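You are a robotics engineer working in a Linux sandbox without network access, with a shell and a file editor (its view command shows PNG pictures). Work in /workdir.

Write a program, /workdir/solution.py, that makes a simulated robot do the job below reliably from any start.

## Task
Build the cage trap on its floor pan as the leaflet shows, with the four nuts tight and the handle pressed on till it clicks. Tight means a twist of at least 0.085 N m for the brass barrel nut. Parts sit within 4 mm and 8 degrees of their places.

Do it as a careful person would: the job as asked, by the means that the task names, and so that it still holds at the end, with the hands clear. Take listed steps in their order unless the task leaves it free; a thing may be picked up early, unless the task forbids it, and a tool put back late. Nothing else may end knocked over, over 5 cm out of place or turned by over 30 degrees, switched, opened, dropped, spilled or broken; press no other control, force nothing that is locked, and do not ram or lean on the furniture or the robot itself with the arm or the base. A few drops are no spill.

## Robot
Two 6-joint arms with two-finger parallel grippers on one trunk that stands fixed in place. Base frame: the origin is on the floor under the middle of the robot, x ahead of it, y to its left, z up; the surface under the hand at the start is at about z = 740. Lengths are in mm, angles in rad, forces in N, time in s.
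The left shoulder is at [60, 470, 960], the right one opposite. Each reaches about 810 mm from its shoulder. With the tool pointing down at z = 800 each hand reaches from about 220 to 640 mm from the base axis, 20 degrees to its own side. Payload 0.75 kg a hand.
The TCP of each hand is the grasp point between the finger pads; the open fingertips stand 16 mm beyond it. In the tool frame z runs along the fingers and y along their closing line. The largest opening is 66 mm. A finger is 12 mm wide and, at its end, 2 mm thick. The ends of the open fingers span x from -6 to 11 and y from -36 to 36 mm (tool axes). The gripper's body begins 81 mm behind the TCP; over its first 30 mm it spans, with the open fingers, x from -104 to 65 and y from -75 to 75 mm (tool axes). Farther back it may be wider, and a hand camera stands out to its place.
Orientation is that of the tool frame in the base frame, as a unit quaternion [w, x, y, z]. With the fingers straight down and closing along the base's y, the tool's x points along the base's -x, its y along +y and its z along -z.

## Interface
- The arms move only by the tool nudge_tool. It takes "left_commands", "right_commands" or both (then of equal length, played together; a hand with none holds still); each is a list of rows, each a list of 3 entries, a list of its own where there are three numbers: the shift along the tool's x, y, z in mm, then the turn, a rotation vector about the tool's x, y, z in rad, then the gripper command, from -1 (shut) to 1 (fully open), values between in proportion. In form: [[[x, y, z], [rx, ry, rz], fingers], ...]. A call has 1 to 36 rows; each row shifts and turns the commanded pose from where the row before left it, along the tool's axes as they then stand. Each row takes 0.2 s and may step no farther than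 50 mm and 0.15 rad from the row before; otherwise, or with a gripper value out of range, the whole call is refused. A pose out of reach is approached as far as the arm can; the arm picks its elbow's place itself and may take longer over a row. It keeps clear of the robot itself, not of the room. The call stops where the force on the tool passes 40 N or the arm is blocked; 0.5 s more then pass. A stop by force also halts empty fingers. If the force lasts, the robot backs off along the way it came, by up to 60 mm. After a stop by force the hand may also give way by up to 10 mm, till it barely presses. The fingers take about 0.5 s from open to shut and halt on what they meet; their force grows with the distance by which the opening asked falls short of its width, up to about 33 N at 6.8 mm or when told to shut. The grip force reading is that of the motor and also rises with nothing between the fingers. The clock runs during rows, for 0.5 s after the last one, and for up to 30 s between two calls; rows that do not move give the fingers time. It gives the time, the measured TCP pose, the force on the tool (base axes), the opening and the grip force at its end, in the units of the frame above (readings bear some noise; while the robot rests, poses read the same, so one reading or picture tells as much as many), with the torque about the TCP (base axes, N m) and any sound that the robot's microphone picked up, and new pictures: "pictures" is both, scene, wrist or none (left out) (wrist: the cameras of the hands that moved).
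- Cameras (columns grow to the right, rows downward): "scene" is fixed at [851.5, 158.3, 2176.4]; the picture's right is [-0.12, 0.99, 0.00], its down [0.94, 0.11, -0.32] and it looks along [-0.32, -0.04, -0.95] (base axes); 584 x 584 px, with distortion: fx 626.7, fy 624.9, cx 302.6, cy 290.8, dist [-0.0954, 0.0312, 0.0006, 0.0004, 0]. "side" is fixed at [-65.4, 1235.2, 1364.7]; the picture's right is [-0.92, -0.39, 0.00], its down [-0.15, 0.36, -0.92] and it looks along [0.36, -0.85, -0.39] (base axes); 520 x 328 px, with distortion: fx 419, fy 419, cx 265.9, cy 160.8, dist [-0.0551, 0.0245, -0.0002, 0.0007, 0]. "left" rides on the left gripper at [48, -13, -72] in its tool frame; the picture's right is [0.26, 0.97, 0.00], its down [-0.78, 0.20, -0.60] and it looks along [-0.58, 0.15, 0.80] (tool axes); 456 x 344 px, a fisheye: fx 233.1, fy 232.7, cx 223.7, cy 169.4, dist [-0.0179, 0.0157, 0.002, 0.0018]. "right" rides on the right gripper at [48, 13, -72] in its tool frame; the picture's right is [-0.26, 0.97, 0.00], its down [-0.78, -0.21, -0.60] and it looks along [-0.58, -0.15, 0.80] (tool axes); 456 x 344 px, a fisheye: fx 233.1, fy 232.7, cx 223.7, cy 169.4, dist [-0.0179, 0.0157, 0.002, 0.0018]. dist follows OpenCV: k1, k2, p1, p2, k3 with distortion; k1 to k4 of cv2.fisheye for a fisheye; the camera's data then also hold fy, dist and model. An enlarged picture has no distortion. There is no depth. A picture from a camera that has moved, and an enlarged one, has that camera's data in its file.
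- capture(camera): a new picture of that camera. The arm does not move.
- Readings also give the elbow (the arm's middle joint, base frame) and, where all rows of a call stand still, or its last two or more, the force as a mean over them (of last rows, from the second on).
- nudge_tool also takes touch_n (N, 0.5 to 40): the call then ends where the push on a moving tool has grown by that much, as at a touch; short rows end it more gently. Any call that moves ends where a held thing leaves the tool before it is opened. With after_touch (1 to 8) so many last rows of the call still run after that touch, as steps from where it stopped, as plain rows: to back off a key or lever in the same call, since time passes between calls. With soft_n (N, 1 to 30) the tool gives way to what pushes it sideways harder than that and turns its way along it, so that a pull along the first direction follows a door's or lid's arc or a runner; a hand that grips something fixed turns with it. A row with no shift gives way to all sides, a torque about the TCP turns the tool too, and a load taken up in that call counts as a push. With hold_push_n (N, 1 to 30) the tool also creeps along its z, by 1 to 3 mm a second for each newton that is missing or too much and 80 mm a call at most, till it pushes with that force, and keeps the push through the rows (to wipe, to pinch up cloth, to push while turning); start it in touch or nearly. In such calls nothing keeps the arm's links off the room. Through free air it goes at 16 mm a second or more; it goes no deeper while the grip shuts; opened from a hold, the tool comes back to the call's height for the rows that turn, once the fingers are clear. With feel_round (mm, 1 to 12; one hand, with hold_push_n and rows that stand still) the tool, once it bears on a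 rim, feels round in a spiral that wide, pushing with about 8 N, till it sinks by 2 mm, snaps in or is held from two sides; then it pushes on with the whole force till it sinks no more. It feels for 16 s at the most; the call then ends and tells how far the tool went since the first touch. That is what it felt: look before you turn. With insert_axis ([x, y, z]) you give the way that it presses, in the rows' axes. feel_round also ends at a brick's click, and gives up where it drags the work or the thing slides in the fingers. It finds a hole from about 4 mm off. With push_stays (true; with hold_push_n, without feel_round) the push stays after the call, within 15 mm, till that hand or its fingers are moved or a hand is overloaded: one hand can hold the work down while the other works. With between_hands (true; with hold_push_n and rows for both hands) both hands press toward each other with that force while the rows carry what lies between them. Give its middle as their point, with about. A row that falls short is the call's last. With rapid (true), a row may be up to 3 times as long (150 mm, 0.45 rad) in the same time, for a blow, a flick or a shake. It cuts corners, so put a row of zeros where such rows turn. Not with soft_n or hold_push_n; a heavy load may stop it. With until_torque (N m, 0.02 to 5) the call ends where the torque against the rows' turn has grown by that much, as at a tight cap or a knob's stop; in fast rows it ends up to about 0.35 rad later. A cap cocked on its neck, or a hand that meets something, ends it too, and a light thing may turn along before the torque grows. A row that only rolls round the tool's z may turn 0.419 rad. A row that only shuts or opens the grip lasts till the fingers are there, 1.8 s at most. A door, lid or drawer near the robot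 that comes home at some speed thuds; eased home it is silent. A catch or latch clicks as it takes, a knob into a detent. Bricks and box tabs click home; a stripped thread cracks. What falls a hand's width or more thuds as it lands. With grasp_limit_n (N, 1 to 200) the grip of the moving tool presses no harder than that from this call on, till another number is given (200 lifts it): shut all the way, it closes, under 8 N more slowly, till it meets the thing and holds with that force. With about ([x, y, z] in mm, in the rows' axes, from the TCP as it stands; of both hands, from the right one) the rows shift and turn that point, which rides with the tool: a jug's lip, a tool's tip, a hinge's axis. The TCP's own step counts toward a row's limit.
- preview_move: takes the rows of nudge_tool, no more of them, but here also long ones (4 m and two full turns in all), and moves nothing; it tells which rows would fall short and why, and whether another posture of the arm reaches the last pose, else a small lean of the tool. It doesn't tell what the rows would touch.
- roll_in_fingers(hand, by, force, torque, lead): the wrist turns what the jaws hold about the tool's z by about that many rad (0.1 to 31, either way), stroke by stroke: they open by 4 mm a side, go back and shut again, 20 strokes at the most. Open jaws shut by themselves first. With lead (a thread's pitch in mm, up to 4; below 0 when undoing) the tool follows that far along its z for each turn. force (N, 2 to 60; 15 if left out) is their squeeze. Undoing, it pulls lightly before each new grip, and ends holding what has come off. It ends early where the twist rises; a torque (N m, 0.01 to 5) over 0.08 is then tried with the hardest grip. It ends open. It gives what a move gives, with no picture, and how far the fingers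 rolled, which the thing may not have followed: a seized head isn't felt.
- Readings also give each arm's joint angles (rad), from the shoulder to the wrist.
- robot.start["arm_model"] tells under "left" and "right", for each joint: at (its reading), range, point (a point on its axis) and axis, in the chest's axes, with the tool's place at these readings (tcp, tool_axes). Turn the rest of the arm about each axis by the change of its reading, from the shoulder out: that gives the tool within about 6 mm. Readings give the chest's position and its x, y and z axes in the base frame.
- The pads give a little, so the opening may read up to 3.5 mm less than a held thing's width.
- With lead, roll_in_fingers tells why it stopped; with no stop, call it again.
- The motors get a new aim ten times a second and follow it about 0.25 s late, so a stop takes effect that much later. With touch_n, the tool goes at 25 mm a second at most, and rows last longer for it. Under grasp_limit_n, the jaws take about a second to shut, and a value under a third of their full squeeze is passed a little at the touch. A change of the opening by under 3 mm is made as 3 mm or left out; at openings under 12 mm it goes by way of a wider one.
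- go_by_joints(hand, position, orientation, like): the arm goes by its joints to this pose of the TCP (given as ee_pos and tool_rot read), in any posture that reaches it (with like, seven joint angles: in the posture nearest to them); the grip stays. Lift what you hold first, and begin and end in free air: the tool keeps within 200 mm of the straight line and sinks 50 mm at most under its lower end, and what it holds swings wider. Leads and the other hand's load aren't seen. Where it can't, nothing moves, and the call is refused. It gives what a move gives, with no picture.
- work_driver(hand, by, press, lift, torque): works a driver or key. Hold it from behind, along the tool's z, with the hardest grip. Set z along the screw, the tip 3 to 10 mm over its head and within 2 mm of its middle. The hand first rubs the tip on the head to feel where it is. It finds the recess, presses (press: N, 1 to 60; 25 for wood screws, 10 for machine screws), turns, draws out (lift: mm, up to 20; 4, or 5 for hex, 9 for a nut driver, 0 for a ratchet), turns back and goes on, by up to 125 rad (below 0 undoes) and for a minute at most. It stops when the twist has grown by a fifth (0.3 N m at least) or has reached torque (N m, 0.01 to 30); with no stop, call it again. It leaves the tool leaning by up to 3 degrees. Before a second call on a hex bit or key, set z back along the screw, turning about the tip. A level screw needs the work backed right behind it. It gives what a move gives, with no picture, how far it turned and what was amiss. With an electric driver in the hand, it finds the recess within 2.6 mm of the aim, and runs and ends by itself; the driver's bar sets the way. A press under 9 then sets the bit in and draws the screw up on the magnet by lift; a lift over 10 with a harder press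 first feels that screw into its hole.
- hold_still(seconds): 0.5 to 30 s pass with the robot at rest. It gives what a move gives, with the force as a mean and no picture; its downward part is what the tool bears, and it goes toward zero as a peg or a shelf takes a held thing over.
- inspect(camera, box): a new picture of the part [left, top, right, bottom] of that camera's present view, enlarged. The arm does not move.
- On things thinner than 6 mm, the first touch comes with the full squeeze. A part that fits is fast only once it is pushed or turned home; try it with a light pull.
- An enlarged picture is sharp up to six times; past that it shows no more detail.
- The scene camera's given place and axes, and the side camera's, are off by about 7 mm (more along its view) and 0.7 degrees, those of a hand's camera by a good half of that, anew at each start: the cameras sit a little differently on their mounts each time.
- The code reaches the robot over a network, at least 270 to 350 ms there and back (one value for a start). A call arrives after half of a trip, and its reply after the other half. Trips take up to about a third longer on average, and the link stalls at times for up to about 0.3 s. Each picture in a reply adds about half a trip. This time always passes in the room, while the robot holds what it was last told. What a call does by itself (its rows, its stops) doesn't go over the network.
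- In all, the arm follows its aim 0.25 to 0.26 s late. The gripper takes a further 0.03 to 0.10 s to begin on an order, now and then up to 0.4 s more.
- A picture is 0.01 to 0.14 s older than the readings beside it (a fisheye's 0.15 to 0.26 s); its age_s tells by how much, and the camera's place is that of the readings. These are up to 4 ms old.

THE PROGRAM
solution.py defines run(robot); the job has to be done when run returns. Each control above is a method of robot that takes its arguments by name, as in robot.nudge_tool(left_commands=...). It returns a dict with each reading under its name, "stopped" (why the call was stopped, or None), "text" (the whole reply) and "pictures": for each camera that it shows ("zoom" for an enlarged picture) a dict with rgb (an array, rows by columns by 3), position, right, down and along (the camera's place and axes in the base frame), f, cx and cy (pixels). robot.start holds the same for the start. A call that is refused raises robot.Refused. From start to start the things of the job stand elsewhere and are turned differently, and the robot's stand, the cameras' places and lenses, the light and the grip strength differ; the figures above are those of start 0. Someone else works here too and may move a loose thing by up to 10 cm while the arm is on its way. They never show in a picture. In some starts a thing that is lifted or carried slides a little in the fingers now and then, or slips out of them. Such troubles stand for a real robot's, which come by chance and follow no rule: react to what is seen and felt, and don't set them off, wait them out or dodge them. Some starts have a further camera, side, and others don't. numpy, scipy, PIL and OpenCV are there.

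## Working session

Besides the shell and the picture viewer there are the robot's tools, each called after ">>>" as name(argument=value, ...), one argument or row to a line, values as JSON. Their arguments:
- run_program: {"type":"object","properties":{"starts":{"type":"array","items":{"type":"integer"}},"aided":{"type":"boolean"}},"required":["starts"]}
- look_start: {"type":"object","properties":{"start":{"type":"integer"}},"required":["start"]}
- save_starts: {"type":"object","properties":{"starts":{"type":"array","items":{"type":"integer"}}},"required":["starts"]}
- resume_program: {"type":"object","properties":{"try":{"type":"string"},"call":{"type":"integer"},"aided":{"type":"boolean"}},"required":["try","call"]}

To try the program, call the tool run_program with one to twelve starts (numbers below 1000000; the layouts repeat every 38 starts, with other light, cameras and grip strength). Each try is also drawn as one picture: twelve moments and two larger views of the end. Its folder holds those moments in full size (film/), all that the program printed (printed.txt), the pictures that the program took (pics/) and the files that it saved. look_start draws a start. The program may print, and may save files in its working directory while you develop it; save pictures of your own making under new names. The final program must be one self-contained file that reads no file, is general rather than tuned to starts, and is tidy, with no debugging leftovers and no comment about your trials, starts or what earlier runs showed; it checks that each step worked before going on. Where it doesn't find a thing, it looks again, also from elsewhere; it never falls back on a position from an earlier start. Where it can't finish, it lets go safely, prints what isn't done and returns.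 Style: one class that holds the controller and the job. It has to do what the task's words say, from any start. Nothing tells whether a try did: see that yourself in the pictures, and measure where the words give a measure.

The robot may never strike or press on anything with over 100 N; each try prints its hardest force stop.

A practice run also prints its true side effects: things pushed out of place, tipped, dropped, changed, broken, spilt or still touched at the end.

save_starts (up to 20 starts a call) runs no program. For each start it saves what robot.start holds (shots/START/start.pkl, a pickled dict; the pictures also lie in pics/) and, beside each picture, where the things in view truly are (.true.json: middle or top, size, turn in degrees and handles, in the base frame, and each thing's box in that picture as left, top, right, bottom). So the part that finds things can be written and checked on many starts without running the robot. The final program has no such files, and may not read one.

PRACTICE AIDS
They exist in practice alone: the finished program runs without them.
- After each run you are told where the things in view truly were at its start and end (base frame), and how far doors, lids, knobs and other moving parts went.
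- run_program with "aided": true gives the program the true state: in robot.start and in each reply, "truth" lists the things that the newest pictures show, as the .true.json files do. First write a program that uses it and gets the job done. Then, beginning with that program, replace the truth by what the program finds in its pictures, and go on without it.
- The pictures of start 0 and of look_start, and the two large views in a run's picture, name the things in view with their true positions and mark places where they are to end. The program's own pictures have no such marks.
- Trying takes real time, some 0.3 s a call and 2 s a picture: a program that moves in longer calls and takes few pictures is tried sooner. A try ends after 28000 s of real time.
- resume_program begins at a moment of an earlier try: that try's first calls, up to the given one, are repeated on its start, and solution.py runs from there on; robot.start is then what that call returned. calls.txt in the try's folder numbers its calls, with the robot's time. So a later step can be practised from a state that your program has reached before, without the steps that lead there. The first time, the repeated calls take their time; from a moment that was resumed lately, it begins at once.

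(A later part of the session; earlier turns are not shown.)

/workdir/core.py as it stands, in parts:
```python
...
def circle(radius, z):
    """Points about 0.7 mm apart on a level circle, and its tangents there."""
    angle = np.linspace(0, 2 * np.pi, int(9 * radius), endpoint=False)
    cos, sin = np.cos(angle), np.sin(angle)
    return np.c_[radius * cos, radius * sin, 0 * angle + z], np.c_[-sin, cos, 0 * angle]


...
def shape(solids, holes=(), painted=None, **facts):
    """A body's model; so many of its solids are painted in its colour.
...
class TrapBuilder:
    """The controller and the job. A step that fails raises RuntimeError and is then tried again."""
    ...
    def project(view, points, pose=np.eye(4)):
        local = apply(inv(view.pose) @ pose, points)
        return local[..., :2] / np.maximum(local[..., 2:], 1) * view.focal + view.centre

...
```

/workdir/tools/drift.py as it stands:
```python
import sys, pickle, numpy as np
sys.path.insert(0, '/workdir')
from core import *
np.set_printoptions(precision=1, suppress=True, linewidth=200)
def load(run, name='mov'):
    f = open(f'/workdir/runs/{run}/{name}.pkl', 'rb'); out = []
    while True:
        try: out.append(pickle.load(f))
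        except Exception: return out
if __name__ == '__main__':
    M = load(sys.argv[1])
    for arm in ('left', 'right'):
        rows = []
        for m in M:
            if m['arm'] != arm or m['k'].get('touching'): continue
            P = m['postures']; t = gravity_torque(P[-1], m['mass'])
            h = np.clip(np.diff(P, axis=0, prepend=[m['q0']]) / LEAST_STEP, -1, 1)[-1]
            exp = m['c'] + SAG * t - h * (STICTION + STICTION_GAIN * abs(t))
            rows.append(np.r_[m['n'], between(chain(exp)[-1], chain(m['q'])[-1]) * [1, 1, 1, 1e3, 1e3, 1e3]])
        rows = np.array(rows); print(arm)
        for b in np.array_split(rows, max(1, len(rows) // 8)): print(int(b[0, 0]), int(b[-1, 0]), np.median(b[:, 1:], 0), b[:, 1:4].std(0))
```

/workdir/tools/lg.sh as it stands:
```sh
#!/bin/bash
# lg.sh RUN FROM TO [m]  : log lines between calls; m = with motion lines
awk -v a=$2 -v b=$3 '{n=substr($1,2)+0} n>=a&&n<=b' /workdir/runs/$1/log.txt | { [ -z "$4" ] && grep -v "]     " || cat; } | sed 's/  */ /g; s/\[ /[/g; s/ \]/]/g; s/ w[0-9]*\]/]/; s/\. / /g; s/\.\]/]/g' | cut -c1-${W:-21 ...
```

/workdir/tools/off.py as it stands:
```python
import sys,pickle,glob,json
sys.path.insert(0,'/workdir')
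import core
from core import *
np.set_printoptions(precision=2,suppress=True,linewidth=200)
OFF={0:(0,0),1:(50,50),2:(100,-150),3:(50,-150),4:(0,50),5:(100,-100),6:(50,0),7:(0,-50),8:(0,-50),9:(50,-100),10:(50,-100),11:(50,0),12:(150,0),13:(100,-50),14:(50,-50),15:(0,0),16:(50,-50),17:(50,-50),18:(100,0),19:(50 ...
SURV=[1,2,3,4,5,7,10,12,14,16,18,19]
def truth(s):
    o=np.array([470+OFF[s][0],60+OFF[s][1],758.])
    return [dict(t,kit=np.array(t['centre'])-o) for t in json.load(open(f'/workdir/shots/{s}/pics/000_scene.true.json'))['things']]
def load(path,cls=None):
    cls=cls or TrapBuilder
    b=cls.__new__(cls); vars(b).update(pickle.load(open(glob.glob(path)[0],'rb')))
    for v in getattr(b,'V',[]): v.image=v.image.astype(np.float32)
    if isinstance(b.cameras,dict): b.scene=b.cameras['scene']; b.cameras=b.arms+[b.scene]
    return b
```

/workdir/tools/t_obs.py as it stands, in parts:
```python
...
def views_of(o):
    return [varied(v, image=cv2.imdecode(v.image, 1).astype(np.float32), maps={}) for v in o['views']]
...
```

View /tmp/m.png

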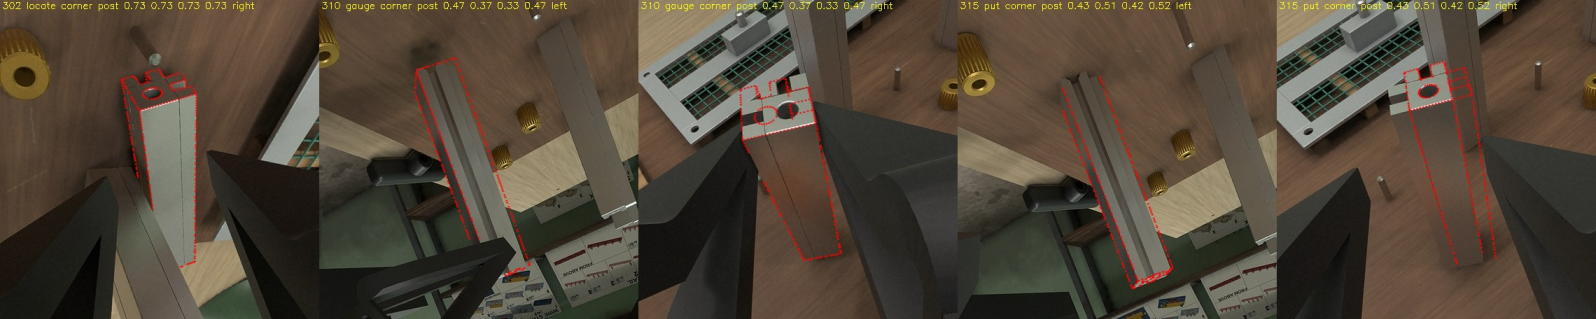

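```bash
cd /workdir && cat tools/t_obs.py; sed -n 1,201p src/d_vision.py
```

```text
"""Replays logged observations with the present code. args: run name-filter [who] [from to]"""
from off import *
import time
from drift import load as stream
def views_of(o):
    return [varied(v, image=cv2.imdecode(v.image, 1).astype(np.float32), maps={}) for v in o['views']]
class B(TrapBuilder):
    def __init__(s): s.random=np.random.default_rng(0); s.cameras=[]
    def pictures(s,*a): return views_of(s.o)
    def kit_solids(s,*a): return s.o['solids']
    def align(s,*a,**k): f=super().align(*a,**k); s.fits.append(f); return f
F={f.name:f for f,_,_ in leaflet()}
if __name__=='__main__':
    b=B(); a=sys.argv[1:]+['','',0,9999][len(sys.argv)-2:]
    for o in stream(a[0],'obs'):
        if a[1] in o['name'] and a[2] in o['who'] and int(a[3])<=o['n']<=int(a[4]):
            b.o=o; b.fits=[]; p=Record(shape=F[o['name']],pose=o['before']); t=time.time(); ok=b.observe(p,[1],*o['args']); m=lambda T:apply(T,p.shape.middle)
            print(o['n'],o['who'],o['name'],ok,'%.2f'%max(f.match for f in b.fits),'vs old',(m(p.pose)-m(o['after'])).round(1),'vs true',None if o['true'] is None else (m(p.pose)-o['true']).round(1),'%.1fs'%(time.time()-t))

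    # ------------------------------------------------------------ pictures

    def camera_pose(self, camera, joints=None):
        return (self.tool(camera, joints) if camera.moves else camera.base) @ camera.mount

    @staticmethod
    def raw_pixels(camera, local):
        """Where points of a camera's frame lie in its whole picture."""
        lens = camera.lens
        angle = np.arctan2(norm(local[..., :2], axis=-1, keepdims=True), local[..., 2:])
        radius = angle if lens.get("model") == "fisheye" else np.tan(np.minimum(angle, 1.0))
        k1, k2 = lens.get("dist", (0, 0))[:2]
        radius = radius * (1 + k1 * radius ** 2 + k2 * radius ** 4)
        return unit(local[..., :2]) * radius * lens["f"] + [lens["cx"], lens["cy"]]

    def look(self, camera, points, margin=12.0):
        """An enlarged picture of these points and a margin (mm) round them, or None if they are out of view."""
        pose = self.camera_pose(camera)
        local = apply(inv(pose), points)
        size = np.array(camera.lens["rgb"].shape[1::-1])
        pixels, border = self.raw_pixels(camera, local), margin * camera.lens["f"] / norm(local, axis=1).mean()
        low, high = np.clip([pixels.min(0) - border, pixels.max(0) + border], 0, size)
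        if (high - low).min() < 1.2 * border:
            return None
        side = np.clip((high - low).max(), size.max() / 6, 250 if camera.moves else size.min())
        corner = np.clip((low + high - side) / 2, 0, size - side)
        picture = self.robot.inspect(camera=camera.name, box=[int(v) for v in (*corner, *(corner + side))])
        return self.new_view(camera, picture["pictures"]["zoom"])

    def pictures(self, cameras, points, margin=12.0):
        return [view for view in (self.look(camera, points, margin) for camera in cameras) if view]

    def new_view(self, camera, picture):
        """A picture with its camera's pose and with the arms as they stood in it."""
        if camera.moves:
            camera.joints = unchain(inv(self.shoulder(camera)) @ self.picture_pose(picture) @ inv(camera.nominal_mount))
        arms = [each for arm in self.arms for each in self.arm_solids(arm, lens=arm is not camera)]
        return Record(camera=camera, joints=camera.joints, pose=self.camera_pose(camera), arms=arms, maps={},
                      image=picture["rgb"].astype(np.float32), focal=picture["f"],
                      centre=np.array([picture["cx"], picture["cy"]]) - 0.5, size=np.array(picture["rgb"].shape[1::-1]))

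    @staticmethod
    def project(view, points, pose=np.eye(4)):
        local = apply(inv(view.pose) @ pose, points)
        return local[..., :2] / np.maximum(local[..., 2:], 1) * view.focal + view.centre

    def outline(self, view, form, pose, solids):
        """The edge points of a shape that a view should show, with their pixels and normals."""
        eye = view.pose[:3, 3]
        points, tangents = apply(pose, form.edges[:, :3]), form.edges[:, 3:6] @ pose[:3, :3].T
        points = points + form.edges[:, 6:] * unit(np.cross(tangents, eye - points))
        pixels = self.project(view, points)
        normals = unit(self.project(view, points + 0.1 * tangents) - pixels)[:, ::-1] * [-1, 1]
        slants = np.round(np.arctan2(normals[:, 1], normals[:, 0]) * 8 / np.pi).astype(int) % 8
        keep = np.flatnonzero(((pixels > 5) & (pixels < view.size - 6)).all(1))
        keep = self.random.permutation(keep)[:3000]
        keep = keep[~hidden(solids + view.arms + placed(pose, form.solids), points[keep], eye)]
        cells = (pixels[keep] // 4) @ [8, 8000] + slants[keep]
        keep = keep[np.sort(np.unique(cells, return_index=True)[1])]
        return Record(view=view, points=points[keep], pixels=pixels[keep], normals=normals[keep], slants=slants[keep])

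    @staticmethod
    def edge_map(view, blur):
        """For eight directions, how much more edge there is near each pixel than around it."""
        if not view.maps:
            image = cv2.GaussianBlur(view.image, (0, 0), 0.9)
            across, down = cv2.Sobel(image, -1, 1, 0) / 4, cv2.Sobel(image, -1, 0, 1) / 4
            xx, xy, yy = (across * across).sum(2), (across * down).sum(2), (down * down).sum(2)
            strength = np.clip((np.sqrt(xx + yy) - 5) / 25, 0, 1)
            view.maps[0] = [np.float32(strength * ((c * c * xx + 2 * c * s * xy + s * s * yy) / (xx + yy + 1e-3)) ** 4)
                            for c, s in ((np.cos(a), np.sin(a)) for a in np.arange(8, dtype=np.float32) * np.pi / 8)]
        if blur not in view.maps:
            near = [cv2.GaussianBlur(layer, (0, 0), blur) for layer in view.maps[0]]
            window = (8 * blur + 9,) * 2
            view.maps[blur] = np.array([layer - cv2.blur(layer, window) for layer in near]) * np.hypot(1, blur / 1.5)
            view.maps[blur][:, [0, -1]] = view.maps[blur][:, :, [0, -1]] = 0
        return view.maps[blur]

    def rate(self, outlines, motions, blur, count=160):
        """How well the outlines lie on edges after each motion."""
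        total = np.zeros(len(motions))
        for line in outlines:
            pixels = self.project(line.view, line.points[:count], motions)
            pixels = np.clip(pixels + 0.5, 0, line.view.size - 1).astype(int)
            values = self.edge_map(line.view, blur)[line.slants[:count], pixels[..., 1], pixels[..., 0]]
            total += values.sum(1) * max(1, len(line.points) / count)
        return total / max(sum(len(line.points) for line in outlines), 20)

    @staticmethod
    def slopes(line, pivot):
        """How many pixels each edge point moves along its normal for each component of a step."""
        local = apply(inv(line.view.pose), line.points)
        ahead = -(line.normals * local[:, :2]).sum(1) / local[:, Z]
        slope = (np.c_[line.normals, ahead] * line.view.focal / local[:, 2:]) @ line.view.pose[:3, :3].T
        return np.c_[slope, np.cross(line.points - pivot, slope)]

    @staticmethod
    def crossings(line, reach):
        """The offsets (pixels) and strengths of the edges along each point's normal."""
        steps = np.arange(-reach - 2, reach + 3)
        tangents = line.normals[:, None, ::-1] * [1, -1]
        track = line.pixels[:, None] + steps[:, None] * line.normals[:, None]
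        strips = np.array([cv2.remap(line.view.image, np.float32(track + side * tangents), None, cv2.INTER_LINEAR,
                                     borderMode=cv2.BORDER_REPLICATE) for side in (-2, 0, 2)])
        change = norm(strips.mean(0)[:, 2:] - strips.mean(0)[:, :-2], axis=2)
        before, peak, after = change[:, :-2], change[:, 1:-1], change[:, 2:]
        askew = norm(strips[2] - strips[0], axis=2)[:, 2:-2]
        is_peak = (peak > before) & (peak >= after)
        offsets = steps[2:-2] + is_peak * 0.5 * (before - after) / np.minimum(before - 2 * peak + after, -1e-6)
        return offsets, is_peak * np.clip((peak - 0.7 * askew - 4) / 20, 0, 1)

    def hunt(self, outlines, pivot, prior):
        """The step within a prior that lays the outlines on edges best, by a narrowing random search."""
        root = np.linalg.cholesky(prior)
        slopes = np.concatenate([self.slopes(line, pivot) for line in outlines]) @ root
        _, widths, axes = np.linalg.svd(slopes / np.sqrt(len(slopes)), full_matrices=False)
        best, reach = np.zeros((1, 6)), np.full(6, 1.2)
        for blur in [size for size in (8, 4, 2) if size < widths[0] / 2] + [2, 1, 1]:
            count = int(np.clip(60 * np.prod(np.maximum(reach * widths / blur, 1)), 600, 12000))
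            tries = np.r_[best, best[np.arange(count) % len(best)] + self.random.normal(size=(count, 6)) * reach]
            scores = np.concatenate([self.rate(outlines, motion(batch @ axes @ root.T, pivot), blur)
                                     for batch in np.array_split(tries, 1 + count // 1500)])
            best = tries[np.argsort(0.002 * (tries ** 2).sum(1) - scores)[:6 * blur]]
            reach = np.minimum(0.9 * blur / (widths + 1e-9), 0.6)
        return best[0] @ axes @ root.T

    def align(self, views, form, pose, prior, solids, pivot=None, search=True):
        """Fits a shape's pose to the edges in the views; the prior is that of a step about the pivot."""
        pivot = apply(pose, form.middle) if pivot is None else pivot
        fit = Record(pose=pose, step=np.zeros(6), match=0.0, count=0, information=np.zeros((6, 6)), covariance=prior)
        for blur in [None] * search + [2.0, 1.1, 0.8]:
            outlines = [self.outline(view, form, fit.pose, solids) for view in views]
            outlines = [line for line in outlines if len(line.points) > 8]
            if not outlines:
                break
            if blur is None:
                fit.step = self.hunt(outlines, pivot, prior)
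            else:
                self.refine(fit, outlines, pivot + fit.step[:3], prior, blur)
            fit.pose = motion(fit.step, pivot) @ pose
        return fit

    def refine(self, fit, outlines, pivot, prior, blur):
        """Improves a fit by least squares over the edges near its outlines, weighted by how near they are."""
        slopes = np.concatenate([self.slopes(line, pivot) for line in outlines])
        offsets, strengths = np.concatenate([self.crossings(line, int(3 * blur + 1)) for line in outlines], 1)
        offsets += (slopes @ fit.step)[:, None]
        trust = min(1.0, 60 / len(slopes))  # neighbouring points share their errors
        for _ in range(8):
            weights = strengths * np.exp(-0.5 * ((offsets - (slopes @ fit.step)[:, None]) / blur) ** 2)
            weights /= weights.sum(1, keepdims=True) + 0.15
            fit.information = trust * slopes.T @ (slopes * weights.sum(1, keepdims=True)) / blur ** 2
            fit.covariance = inv(fit.information + inv(prior))
            fit.step = fit.covariance @ (trust * slopes.T @ (weights * offsets).sum(1) / blur ** 2)
        fit.match, fit.count = weights.sum() / len(slopes), len(slopes)

    # ------------------------------------------------------------ calibration

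    def sensitivity(self, camera, joints):
        """How a camera's pose changes with the errors of its base, its joints' zeros and its mount."""
        pose = self.camera_pose(camera, joints)
        pivots, axes = hinges(self.frames(camera, joints)) if camera.moves else np.zeros((2, 6, 3))
        pivots, axes = np.r_[[camera.base[:3, 3]] * 3, pivots], np.r_[np.eye(3), axes]
        turns = np.c_[np.cross(axes, pose[:3, 3] - pivots), axes]
        return np.c_[np.eye(6, 3), turns.T, np.kron(np.eye(2), pose[:3, :3])]

    def camera_doubt(self, camera, joints):
        slopes = self.sensitivity(camera, joints)
        return slopes @ camera.covariance @ slopes.T + JITTER

    def register(self, views):
        """Fits the jig in views from one standpoint, and recalibrates their camera if it is found."""
        camera, pose = views[0].camera, views[0].pose
        prior = 2 * self.camera_doubt(camera, views[0].joints)
        fit = self.align(views, self.jig.shape, np.eye(4), prior, self.kit_solids(self.jig), pose[:3, 3])
        if fit.match < MATCH or fit.count < 150:
            return False
        weight = np.linalg.solve(np.eye(6) + fit.information @ JITTER, fit.information)
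        measured = np.linalg.solve(fit.information + inv(spread(50, 0.3)), inv(fit.covariance) @ fit.step)
        camera.sightings.append((views[0].joints, inv(motion(measured, pose[:3, 3])) @ pose, weight))
        self.recalibrate(camera)
        for view in views:
            view.pose = self.camera_pose(camera, view.joints)
        return True

    def recalibrate(self, camera):
        """Finds the errors that explain all of a camera's sightings best, discounting stray ones."""
        for round_ in range(6):
            information, pull = np.diag(camera.doubt ** -2), -camera.error / camera.doubt ** 2
            for joints, pose, weight in camera.sightings:
                miss, slopes = between(self.camera_pose(camera, joints), pose), self.sensitivity(camera, joints)
                if round_ > 1:
                    weight = weight / (1 + miss @ weight @ miss / 30)
                information += slopes.T @ weight @ slopes
                pull += slopes.T @ weight @ miss
            camera.covariance = inv(information)
            camera.error = camera.error + camera.covariance @ pull
            camera.base = motion(camera.error[:6], camera.nominal_base[:3, 3]) @ camera.nominal_base
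            camera.zero, camera.mount = camera.error[6:12], camera.nominal_mount @ motion(camera.error[12:])
```

```bash
cd /workdir && for s in 0 7; do echo == $s; grep "RECOVER R\|=====\|SOUND" runs/020_start$s/log.txt | sed 's/  */ /g' | cut -c1-110; done
```

```text
== 0
[71 t96 w234] ===== treadle [ 0. -7.5 3. ]
[92 t154 w298] ===== bait cup [ 0. 82. 3.]
[110 t180 w345] ===== bait guard [ 0. 52. 3.]
[130 t212 w397] ===== corner post [ 52. 110. 3.]
[198 t333 w615] ===== corner post [ 52. -110. 3.]
[244 t413 w828] RECOVER RuntimeError: the corner post sticks 118 mm above its place
[285 t472 w1095] RECOVER RuntimeError: the corner post sticks 118 mm above its place
[309 t504 w1221] RECOVER RuntimeError: the corner post has missed its way in
[376 t608 w1578] ===== corner post [-52. 110. 3.]
[413 t672 w1769] ===== corner post [ -52. -110. 3.]
[442 t718 w1860] ===== long panel [52. 0. 7.]
[468 t761 w1956] ===== long panel [-52. 0. 7.]
[495 t811 w2064] ===== end panel [ 0. 110. 7.]
[521 t852 w2153] ===== roof [ 0. 0. 108.]
[548 t902 w2282] RECOVER RuntimeError: the roof has missed its way in
[561 t916 w2332] RECOVER RuntimeError: the roof has missed its way in
[582 t940 w2417] ===== nut [ 52. 110. 115.8]
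[634 t1070 w2804] ===== nut [ 52. -110. 115.8]
[665 t1156 w3029] RECOVER RuntimeError: the right hand is held up
[725 t1314 w3425] ===== nut [-52. 110. 115.8]
[808 t1492 w3863] ===== nut [ -52. -110. 115.8]
[852 t1561 w4018] RECOVER RuntimeError: the nut sticks 7 mm above its place
[912 t1688 w4193] ===== handle [ 0. 20. 128.]
[932 t1722 w4228] SOUND None snap
[937 t1726 w4236] ===== lever [ 0. -52. 111.]
[979 t1799 w4396] ===== shutter [ 0. -110. 7.]
== 7
[71 t91 w239] ===== treadle [ 0. -7.5 3. ]
[91 t152 w313] ===== bait cup [ 0. 82. 3.]
[110 t198 w385] ===== bait guard [ 0. 52. 3.]
[132 t238 w453] ===== corner post [ 52. 110. 3.]
[183 t338 w653] ===== corner post [ 52. -110. 3.]
[219 t394 w773] ===== corner post [-52. 110. 3.]
[251 t451 w918] ===== corner post [ -52. -110. 3.]
[287 t504 w1096] ===== long panel [52. 0. 7.]
[312 t550 w1225] ===== long panel [-52. 0. 7.]
[344 t608 w1389] ===== end panel [ 0. 110. 7.]
[370 t651 w1505] ===== roof [ 0. 0. 108.]
[398 t699 w1619] ===== nut [ 52. 110. 115.8]
[409 t718 w1665] SOUND stopped in row 1 (right hand): the force on the tool passed its limit at 40 N (the read
[410 t719 w1670] RECOVER RuntimeError: the right arm was stopped: stopped in row 1 (right hand): the force on 
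[427 t743 w1760] SOUND stopped in row 9 (right hand): the held thing left the tool; the commanded pose is now 
[428 t744 w1762] RECOVER RuntimeError: the right arm was stopped: stopped in row 9 (right hand): the held thin
[530 t949 w2233] ===== nut [ 52. -110. 115.8]
[598 t1130 w2765] ===== nut [-52. 110. 115.8]
[659 t1285 w3114] ===== nut [ -52. -110. 115.8]
[740 t1468 w3560] ===== handle [ 0. 20. 128.]
[765 t1511 w3656] SOUND None snap
[770 t1515 w3669] ===== lever [ 0. -52. 111.]
[797 t1563 w3780] ===== shutter [ 0. -110. 7.]
[856 t1684 w4048] RECOVER RuntimeError: the shutter sticks 98 mm above its place
[907 t1765 w4220] RECOVER RuntimeError: the shutter sticks 18 mm above its place
```

```bash
cd /workdir && W=190 tools/lg.sh 020_start7 398 470 m | grep -v "register\|  part \[\|\] part " | head -48; cat > /tmp/pin.py <<'EOF'
import sys; sys.path.insert(0,'/workdir/tools')
from t_obs import *
ims=[]
for o in stream('020_start13','obs'):
    if o['n'] in (310,315):
        for v in views_of(o):
            im=np.ascontiguousarray(v.image[:,:,::-1].astype(np.uint8)); im=cv2.resize(im,None,fx=2,fy=2)
            for k in range(4):
                p=TrapBuilder.project(v,np.array([[-85,-200-62*k,z] for z in range(0,31,5)],float))
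                if (p[2]>20).all() and (p[2]<v.size-20).all():
                    for u,w in p: cv2.circle(im,(int(u*2),int(w*2)),1,(0,0,255),-1)
                    c=(p[3]*2).astype(int); im2=cv2.copyMakeBorder(im,100,100,100,100,0)
                    ims.append(im2[c[1]:c[1]+200,c[0]+40:c[0]+160])
cv2.imwrite('/tmp/m.png',np.hstack(ims))
EOF
python3 /tmp/pin.py
```

```text
[398 t699] saved roof
[398 t699] ===== nut [52 110 115.8]
[399 t699] PLAN nut right pinch [0 0 10] z [0.4 -0.69 -0.61] -> [52 110 115.8] [0.56 0.56 -0.61] q [0.94 1.01 0.73 -0.23 0.48 0.34] drop 0 cost 1.72 room 0 cpu 0.2
[400 t708] r traverse<travel<take 13 at [-70.4 -308.4 41.6] miss [-1.6 -3.8 1.1 -4.4 2.2 -5.7] F [-2 -1.6 1] [-0.09 0.01 -0.07] o 33.7
[401 t708] observe locate nut True match 0.65 0.64 0.65 0.69 202 step [-1 0.2 1 2 -1 0] at [-49.9 -338.8 9] true [-49 -339 8]
[402 t710] r glide<take 3 at [-60.9 -319.9 26.4] miss [-1.1 1.8 0.1 1.5 6.2 1] F [0.6 0.7 0.7] [-0.07 0.01 -0.01] o 33.7
[403 t711] r glide<take 4 at [-49.4 -337.5 14.1] miss [0.5 1.2 3 -4.2 -1 6.9] F [0.3 -0.2 5.5] [-0.06 0.17 -0.04] o 33.7
[404 t712] r settle<take 1 at [-49.3 -337.8 13.9] miss [0.6 0.9 2.9 -5 -1 9.1] F [-1.1 0.5 11.8] [0.14 0.34 0.04] o 33.7
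[405 t714] r settle<take 1 at [-48.9 -337.9 13.6] miss [1 0.9 2.6 -3.1 2 5.3] F [-4.3 -1.6 14.9] [0.07 0.43 0.07] o 34.0
[406 t715] r settle<take 1 at [-48.4 -338.2 13.2] miss [1.5 0.5 2.2 -5.8 1.8 9.9] F [-0.4 0.8 14.9] [0.03 0.45 -0.05] o 33.8
[407 t716] r settle<take 1 at [-48.4 -338.4 13.2] miss [1.5 0.4 2.2 -6 2 10.3] F [-0.2 1.1 15.8] [0.08 0.51 -0.05] o 33.7
[408 t717] r settle<take 1 at [-48.6 -338.4 13.2] miss [1.3 0.4 2.2 -7.1 2.4 11.6] F [1.4 -0.6 17.3] [0.2 0.53 0.12] o 33.5
[409 t718] SOUND stopped in row 1 (right hand): the force on the tool passed its limit at 40 N (the readings are from after the stop); the commanded pose is now the measured one None
[410 t719] shut right (14, 200) 13.9 0.1 F [0.6 0.3 -0.7] [-0.07 -0.03 0.01]
[410 t719] RECOVER RuntimeError: the right arm was stopped: stopped in row 1 (right hand): the force on the tool passed its limit at 40 N (the readings are from after the stop); the commande
[414 t725] r glide<back_off<recover<recover 5 at [-71.6 -307.2 41] miss [-0.8 0.6 -1.9 14.3 -5 -12.2] F [0.3 0.1 -1.9] [-0.01 -0.01 -0.01] o 23.8
[415 t725] PLAN nut right pinch [0 0 10] z [0.4 -0.69 -0.61] -> [52 110 115.8] [0.56 0.56 -0.61] q [0.94 1.01 0.73 -0.23 0.48 0.34] drop 0 cost 1.86 room 0 cpu 0.22
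[416 t728] r traverse<travel<take 1 at [-69 -304.7 40] miss [0.7 -0.2 -1.5 -2 -1.8 2.7] F [-0.2 0.4 2] [-0.03 0.03 -0.06] o 33.8
[417 t728] observe locate nut True match 0.65 0.66 0.66 0.67 196 step [-3.2 -1.9 -0 0.9 0.2 0] at [-53.1 -340.7 9] true [-52 -342 8]
[418 t730] r glide<take 3 at [-63.7 -323.8 25.9] miss [-0.7 -0.3 -0.3 -1.4 4.9 -2.4] F [0.2 0.6 1.8] [-0.06 0.02 -0.05] o 33.8
[419 t732] r glide<take 4 at [-52.1 -339.5 13.8] miss [0.9 1.3 2.9 -5.2 -3.5 10.1] F [-0.7 0.3 7.6] [-0.08 0.18 -0.09] o 33.8
[420 t733] r settle<take 1 at [-51.7 -341.9 12.5] miss [1.3 -1.1 1.5 -2 2.9 -0.8] F [-2.7 -2.9 11.7] [0.09 0.3 0.06] o 34.0
[421 t734] r settle<take 1 at [-51.4 -342.3 12.2] miss [1.7 -1.5 1.2 -2.5 2.1 -1.1] F [0.7 -0.7 9.9] [0.12 0.28 0.05] o 34.0
[422 t735] r settle<take 1 at [-51.4 -342.1 12.1] miss [1.6 -1.4 1.1 -3.8 2 2] F [1.3 -1.6 13.2] [0.18 0.38 0.07] o 33.8
[423 t736] r settle<take 1 at [-51.4 -342.1 12.1] miss [1.7 -1.4 1.1 -4.5 1.1 2] F [1.3 -2.2 15.1] [0.21 0.44 0.07] o 33.8
[424 t737] r settle<take 1 at [-51.4 -342.2 12.2] miss [1.6 -1.5 1.3 -5.7 0.7 1.5] F [1.8 -2.7 13.8] [0.21 0.42 0.11] o 33.8
[425 t738] shut right (14, 200) 12.8 30.2 F [-1.1 -4.5 16.7] [0.2 0.36 0.15]
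[426 t740] r glide 3 at [-56.7 -343.4 24.2] miss [-2.1 2.2 -2.8 13.9 -4.2 -10.8] F [2.2 1.4 -3.2] [0.09 -0.03 0.07] o 12.8 part [-58.5 -340.3 13.3]
[427 t743] SOUND stopped in row 9 (right hand): the held thing left the tool; the commanded pose is now the measured one thud
[428 t744] RECOVER RuntimeError: the right arm was stopped: stopped in row 9 (right hand): the held thing left the tool; the commanded pose is now the measured one
[433 t753] l traverse<travel<park<seek 17 at [-161.5 532.1 249.1] miss [-1.2 -0.9 0.1 1.3 -3.9 3.7] F [0.4 -0.2 -0.6] [0.02 0.06 0.02] o 65.9
[434 t757] r traverse<travel<park<seek 11 at [-160.8 -531.8 250.2] miss [-0.6 1.2 1.2 -1.3 -8.3 0.3] F [3.6 -0.8 0.8] [-0.06 -0.08 0.02] o 66.1
[446 t757] PLAN nut right pinch [-2.31 0 7.04] z [-0.02 0.62 -0.79] -> [-127.13 -68.37 9] [0.36 -0.13 -0.92] q [1.11 0.72 1.49 -0.45 0.93 1.78] drop 2 cost 4.25 room 0 cpu 0.97
[447 t772] r traverse<travel<take 12 at [-55.1 -161.9 48.4] miss [-1.3 -0.6 -1.6 -5.1 -3.1 6.1] F [-2.7 -1.9 1] [-0.02 0.01 0.06] o 34.0
[448 t772] observe locate nut True match 0.67 0.69 0.67 0.70 193 step [-0 -1.1 0.8 38.2 3.9 -8.2] at [-54.7 -130 9.5] true [-55 -129 9]
[449 t774] r glide<take 3 at [-54.6 -147.8 30.9] miss [-0.4 -0 0.5 1.6 1.2 -3.3] F [-2 -0.7 1] [-0.01 0.06 -0.02] o 34.0
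[450 t776] r glide<take 4 at [-55.4 -130.7 11.8] miss [-0.8 0.9 0.4 1.7 0.9 -0.6] F [-2.2 -2.1 2.1] [0.02 0.05 0.09] o 34.0
[451 t778] shut right (14, 200) 12.1 30.0 F [-2 -1.6 1.1] [0.05 0.06 0.02]
[452 t779] r glide 3 at [-54.1 -131.6 25.1] miss [0.1 -0.8 -1.9 -6.6 -2.3 -1] F [3.5 2.1 -2.9] [0 -0.04 -0.08] o 12.1 part [-53.9 -138.4 20.1]
[453 t784] r traverse<travel<put 20 at [-119.1 -71.6 27.2] miss [0.6 -0.4 0.5 0.5 0.9 2.9] F [-0.4 -2.3 1.8] [0.01 0.01 -0.03] o 12.1 part [-126.6 -68.8 24.5]
[454 t789] l traverse<watch<put 16 at [-301.2 46.9 138.4] miss [0.4 0.9 0.2 4.5 -2.7 -0.6] F [-0.4 -0.1 0.1] [-0.02 0 0.05] o 65.9
[456 t789] observe gauge nut True match 0.51 0.51 0.50 0.49 270 step [-1.2 0.4 0.1 0.9 2.5 -2] at [-120.4 -70.8 24.4] true [-120 -70 24]
[457 t792] r glide<offer<put 3 at [-119.9 -72.3 14.9] miss [-1.1 -0.4 -0.2 -2.5 4.2 1.3] F [-0.1 0 0] [-0.02 0.07 -0.05] o 12.1 part [-128.2 -68.8 11.8]
[458 t793] r glide<lower<put 2 at [-118.9 -72.3 11.1] miss [-0.1 -0.4 -1 -0.3 0.3 -4.9] F [-1.8 -1.5 1.3] [-0.04 0.04 -0.03] o 12.1 part [-127.2 -68.8 8]
[460 t797] r glide<back_off<put 5 at [-137.4 -66.2 56.2] miss [-1 -0.7 -1.3 -6.6 -1 2.8] F [0.2 -0.5 -1.6] [0.05 -0.05 0.04] o 24.1
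[462 t797] observe put nut True match 0.60 0.59 0.60 0.60 302 step [0.8 -0.8 -0.9 -3.3 -8.7 1.4] at [-118.9 -72 6.1] true [-120 -71 6]
[463 t797] PLAN nut left pinch [-2.31 0 7.04] z [0.37 -0.14 -0.92] -> [52 110 131.8] [0.24 -0.89 -0.38] q [-0.36 0.61 1.73 -1.77 0.83 -0.84] drop 0 cost 2.17 room 0 cpu 0.19
[464 t804] r traverse<travel<park<make_way 15 at [-160 -531.5 249.4] miss [0.2 1.5 0.4 -4.1 -1.6 -0.7] F [3.2 0.2 0.2] [-0.05 -0.06 -0.01] o 65.9
```

View /tmp/m.png

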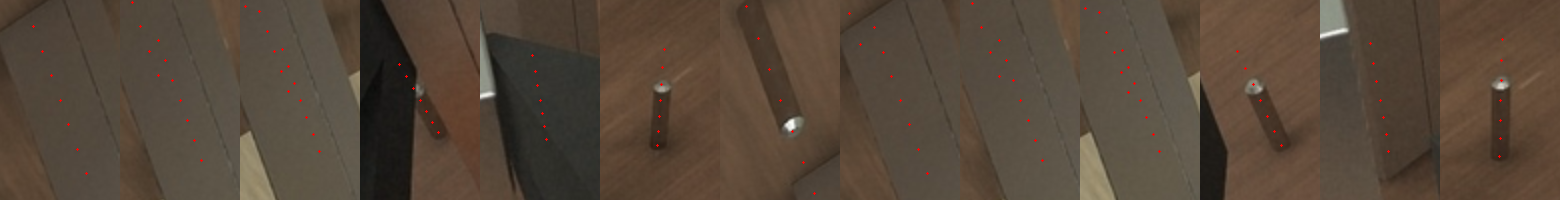

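```bash
cd /workdir && python3 - <<'EOF'
import cv2,glob,numpy as np
fs=sorted(f for f in glob.glob('/workdir/runs/020_start7/dbg/04[34]*reg*'))
print(fs)
ims=[cv2.imread(f) for f in fs[-3:]]
w=max(i.shape[1] for i in ims)
im=np.vstack([cv2.copyMakeBorder(i,0,0,0,w-i.shape[1],0) for i in ims]); cv2.imwrite('/tmp/m.png',im)
EOF
```

```text
['/workdir/runs/020_start7/dbg/0437_073_reg.jpg', '/workdir/runs/020_start7/dbg/0440_074_reg.jpg', '/workdir/runs/020_start7/dbg/0443_075_reg.jpg']
```

View /tmp/m.png

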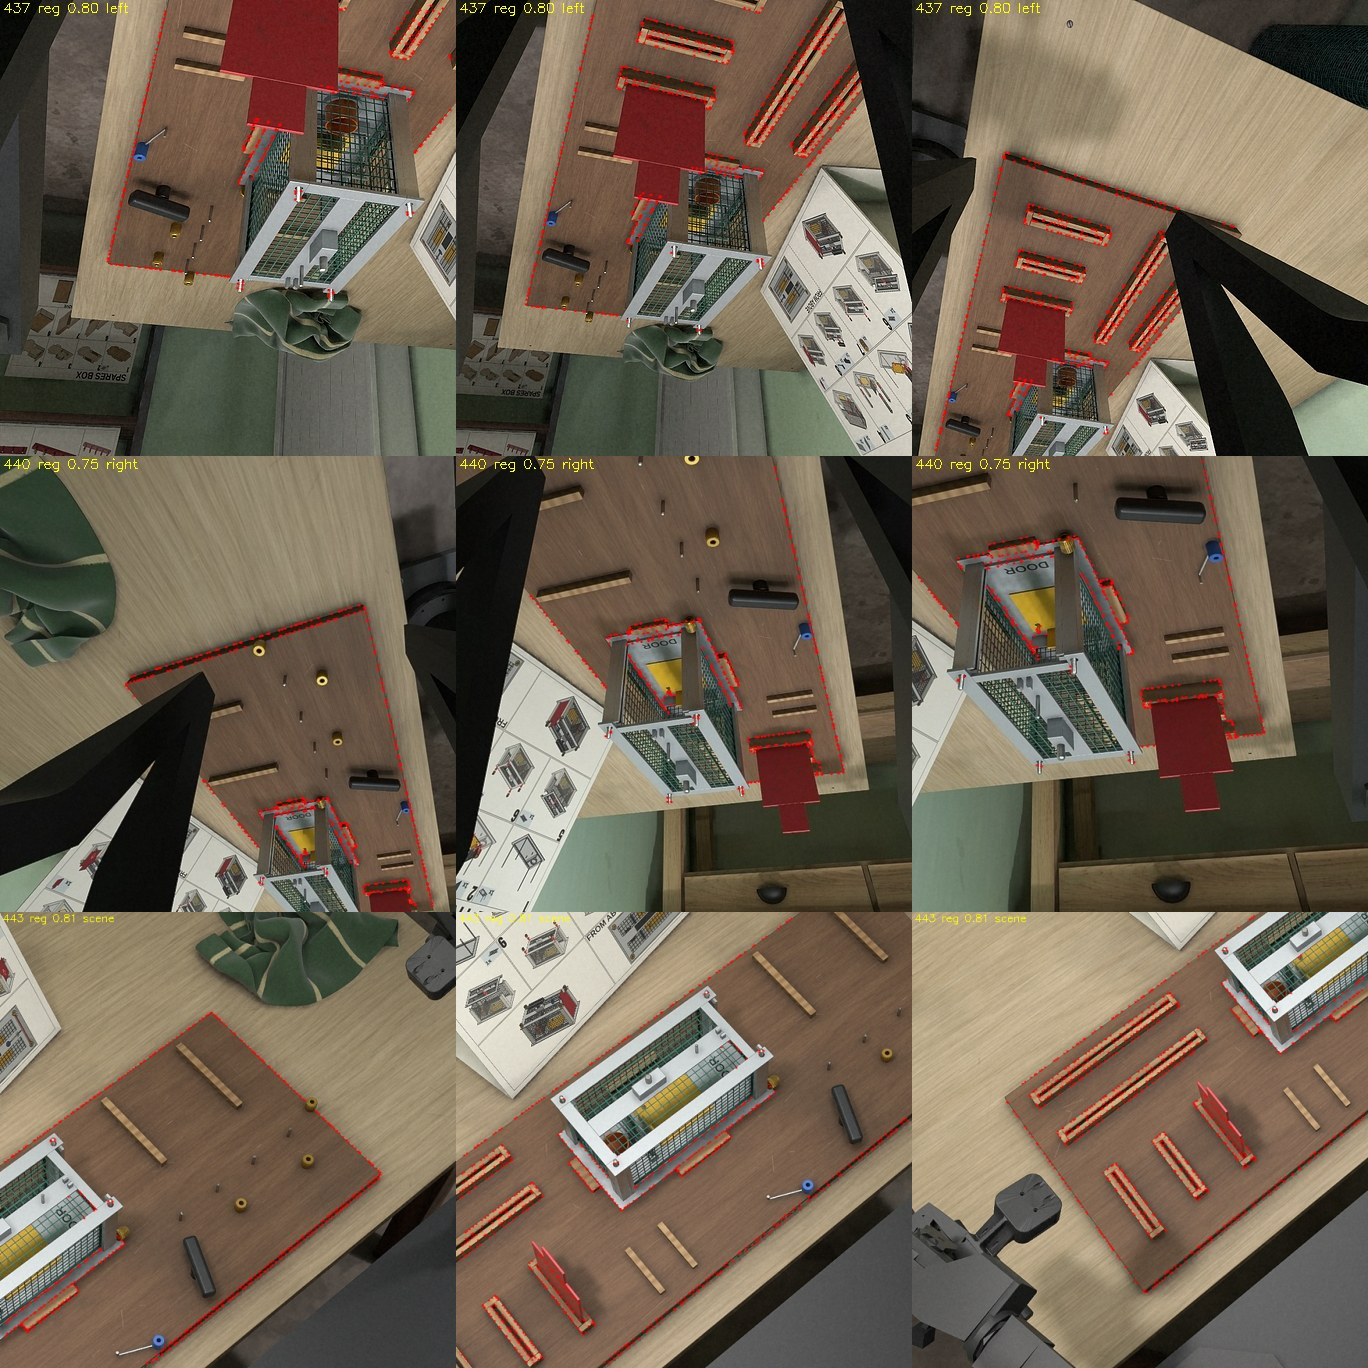

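```bash
cd /workdir && cat > tools/ins.sh <<'EOF'
#!/bin/bash
# ins.sh RUN FROM TO : compact insertion log
W=400 /workdir/tools/lg.sh $1 $2 $3 m | grep -v "register\|\] part " | sed -E 's/ t[0-9]+\]/]/; s/<(put|take|lower|offer|travel|recover)//g; s/ at \[[^]]*\] miss \[([^ ]* [^ ]* [^ ]*)[^]]*\] F (\[[^]]*\]) \[[^]]*\]/ m[\1] F\2/; s/observe //; s/ True match/ /; s/ ([0-9.]+) [0-9.]+ [0-9.]+ [0-9.]+ ([0-9]+) step/ \1 \2 st/' | cut -c1-170
EOF
chmod +x tools/ins.sh; tools/ins.sh 020_start0 198 250
```

```text
[198] saved post
[198] ===== corner post [52 -110 3]
[199] PLAN corner post right pinch [0 -3 90] z [-0.5 0 -0.87] -> [52 -110 3] [0.5 -0 -0.87] q [0.86 0.83 1.03 -0.44 0.98 -2.03] drop 0 cost 0.96 room 0 cpu 0.03
[200] r traverse 23 m[1.1 -0.6 -1.7] F[1.3 0.8 -1.1] o 40.0
[201] locate corner post  0.65 345 st [0 -0.5 -0 -0.8 -1.4 3.8] at [-82 -327.5 52.5] true [-82 -327 52]
[202] r glide 3 m[-0.2 -0.4 -0.4] F[4.1 1.5 -1.3] o 40.0
[203] r glide 4 m[0.2 -0.4 0.1] F[1.7 0.3 1.2] o 40.0
[204] shut right (20, 200) 19.2 32.9 F [4.5 1.2 3.3] [-0.05 0.06 0.05]
[205] r glide 3 m[0.3 -0.2 -0.8] F[0 -1.1 -3.9] o 19.2 part [-84.7 -325.5 14.1]
[206] r traverse 25 m[0.1 0.3 -1.7] F[3.2 4.7 -0.4] o 19.2 part [52.3 -109.8 135.3]
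[207] l traverse<watch 9 m[0.2 0.3 0.6] F[2.6 -0.1 -0.8] o 66.0
[209] gauge corner post  0.67 723 st [-1 0.6 0.1 2.6 -3.1 -0.3] at [47.9 -106.1 188.9] true [48 -106 189]
[210] r glide 3 m[-0.4 -0.5 -1.7] F[0.8 0 0.8] o 19.2 part [51.3 -110.8 123.3]
[211] r settle 1 m[0.8 1.4 2.9] F[5.6 6.9 0.7] o 19.2 part [53.4 -107.8 127.9]
[212] r settle 1 m[0.1 -0.2 1] F[-2.3 -2.3 -1.3] o 19.2 part [52.3 -110.4 126]
[213] r glide 2 m[-0.2 0.2 2.2] F[5.5 6.1 0.9] o 19.2 part [51.6 -110.1 122.2]
[214] r glide 2 m[-0 0.5 5.9] F[3.7 6.1 3.5] o 19.2 part [52 -109.4 122.1]
[216] gauge corner post  0.71 708 st [-1.1 1.9 0.1 6.7 3.8 0] at [47.9 -104.6 174.7] true [48 -104 175]
[217] r feel_round 13 m[0.9 0.3 3.1] F[-4.5 -4.5 0.8] o 19.2 part [53.4 -109.5 122.4]
[218] r glide 2 m[2.1 1.1 5.7] F[-0.2 -0.9 5.3] o 19.2 part [55.3 -108.5 122.1]
[220] gauge corner post  0.70 701 st [-1.7 1.4 0 -6 18.2 1.6] at [49.9 -104.3 174.6] true [50 -104 175]
[221] r feel_round 13 m[0.7 0.4 3.4] F[-3.2 -4.5 1] o 19.2 part [53.5 -109.4 122.5]
[222] r glide 2 m[1.6 0.8 5.9] F[-3.3 -2.7 3.4] o 19.2 part [54.8 -109.1 122.3]
[224] gauge corner post  0.68 699 st [-1.3 1.5 -0.5 -5.6 4.7 0.5] at [49.8 -104.7 174.3] true [50 -104 175]
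[225] r feel_round 13 m[1 0.3 3.7] F[4.5 4.7 2.5] o 19.2 part [53.5 -109.3 122.5]
[226] r glide 2 m[1.7 0.7 5.9] F[0.3 0.2 8.2] o 19.2 part [54.5 -108.7 122.4]
[228] gauge corner post  0.66 706 st [-0.9 1.8 -0.6 -0.7 2.7 -1.2] at [50.1 -104.3 174.3] true [50 -104 175]
[229] r feel_round 13 m[0.8 0.7 3.6] F[-3.6 -5.4 0.7] o 19.2 part [53.9 -109.2 122.4]
[230] r glide 2 m[1.4 0.9 5.9] F[-2 -2.3 7.1] o 19.2 part [54.7 -108.9 122.2]
[232] gauge corner post  0.65 685 st [-1.1 1.5 -1.1 -8.1 4.8 2.2] at [49.8 -104.5 173.6] true [49 -103 175]
[233] r feel_round 13 m[2 -0.1 3.3] F[-3.1 -3.5 0.5] o 19.2 part [54.5 -109.9 121.3]
[234] r glide 2 m[2.1 0.8 5.9] F[-0.1 0.2 8.3] o 19.2 part [55.3 -109.3 121.3]
[236] gauge corner post  0.68 703 st [-1.1 1.7 -0.3 -2.6 9.9 9.4] at [50.5 -104.5 173.5] true [50 -103 175]
[237] r feel_round 13 m[1.8 -0.2 3.4] F[-4.6 -3.9 1.6] o 19.2 part [54.8 -109.9 121.3]
[238] r glide 2 m[2 -0 6] F[-1.4 -2.7 5.7] o 19.2 part [55 -109.8 121.3]
[240] gauge corner post  0.68 709 st [-0.7 1.8 -0.5 -1.6 -1.4 0.1] at [50.7 -105.1 173.3] true [50 -104 175]
[241] r feel_round 13 m[1.1 1.1 3.3] F[-3.8 -4.2 0.7] o 19.2 part [54 -108.7 121.2]
[242] r glide 2 m[1.5 1.6 6.1] F[-2.2 -2.5 4.6] o 19.2 part [54.8 -108.1 121.2]
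[243] r put 1 m[0.3 -0.3 1.7] F[-3.3 -4.2 -2.5] o 19.2 part [55.1 -108.3 122.9]
[244] r glide 3 m[0.2 -0.1 -3.2] F[-3.1 -4.6 -1.3] o 19.2 part [55.4 -108.8 133.8]
[244] RECOVER RuntimeError: the corner post sticks 118 mm above its place
[247] PLAN corner post right pinch [-0.14 -4.31 90.3] z [0.55 0.03 -0.83] -> [52 -110 3] [0.54 0.03 -0.84] q [0.87 0.8 1.1 -0.48 0.9 -1.96] drop 0 cost 0.82 room -1 cpu 0
[248] r traverse 1 m[-0.5 -0.2 -1.5] F[0.2 0.5 -2.9] o 19.2 part [51.5 -110.6 135.6]
[250] gauge corner post  0.66 711 st [-0.9 1.5 -0.3 -2 -1 -2.1] at [47.7 -105.8 187.7] true [47 -104 190]
```

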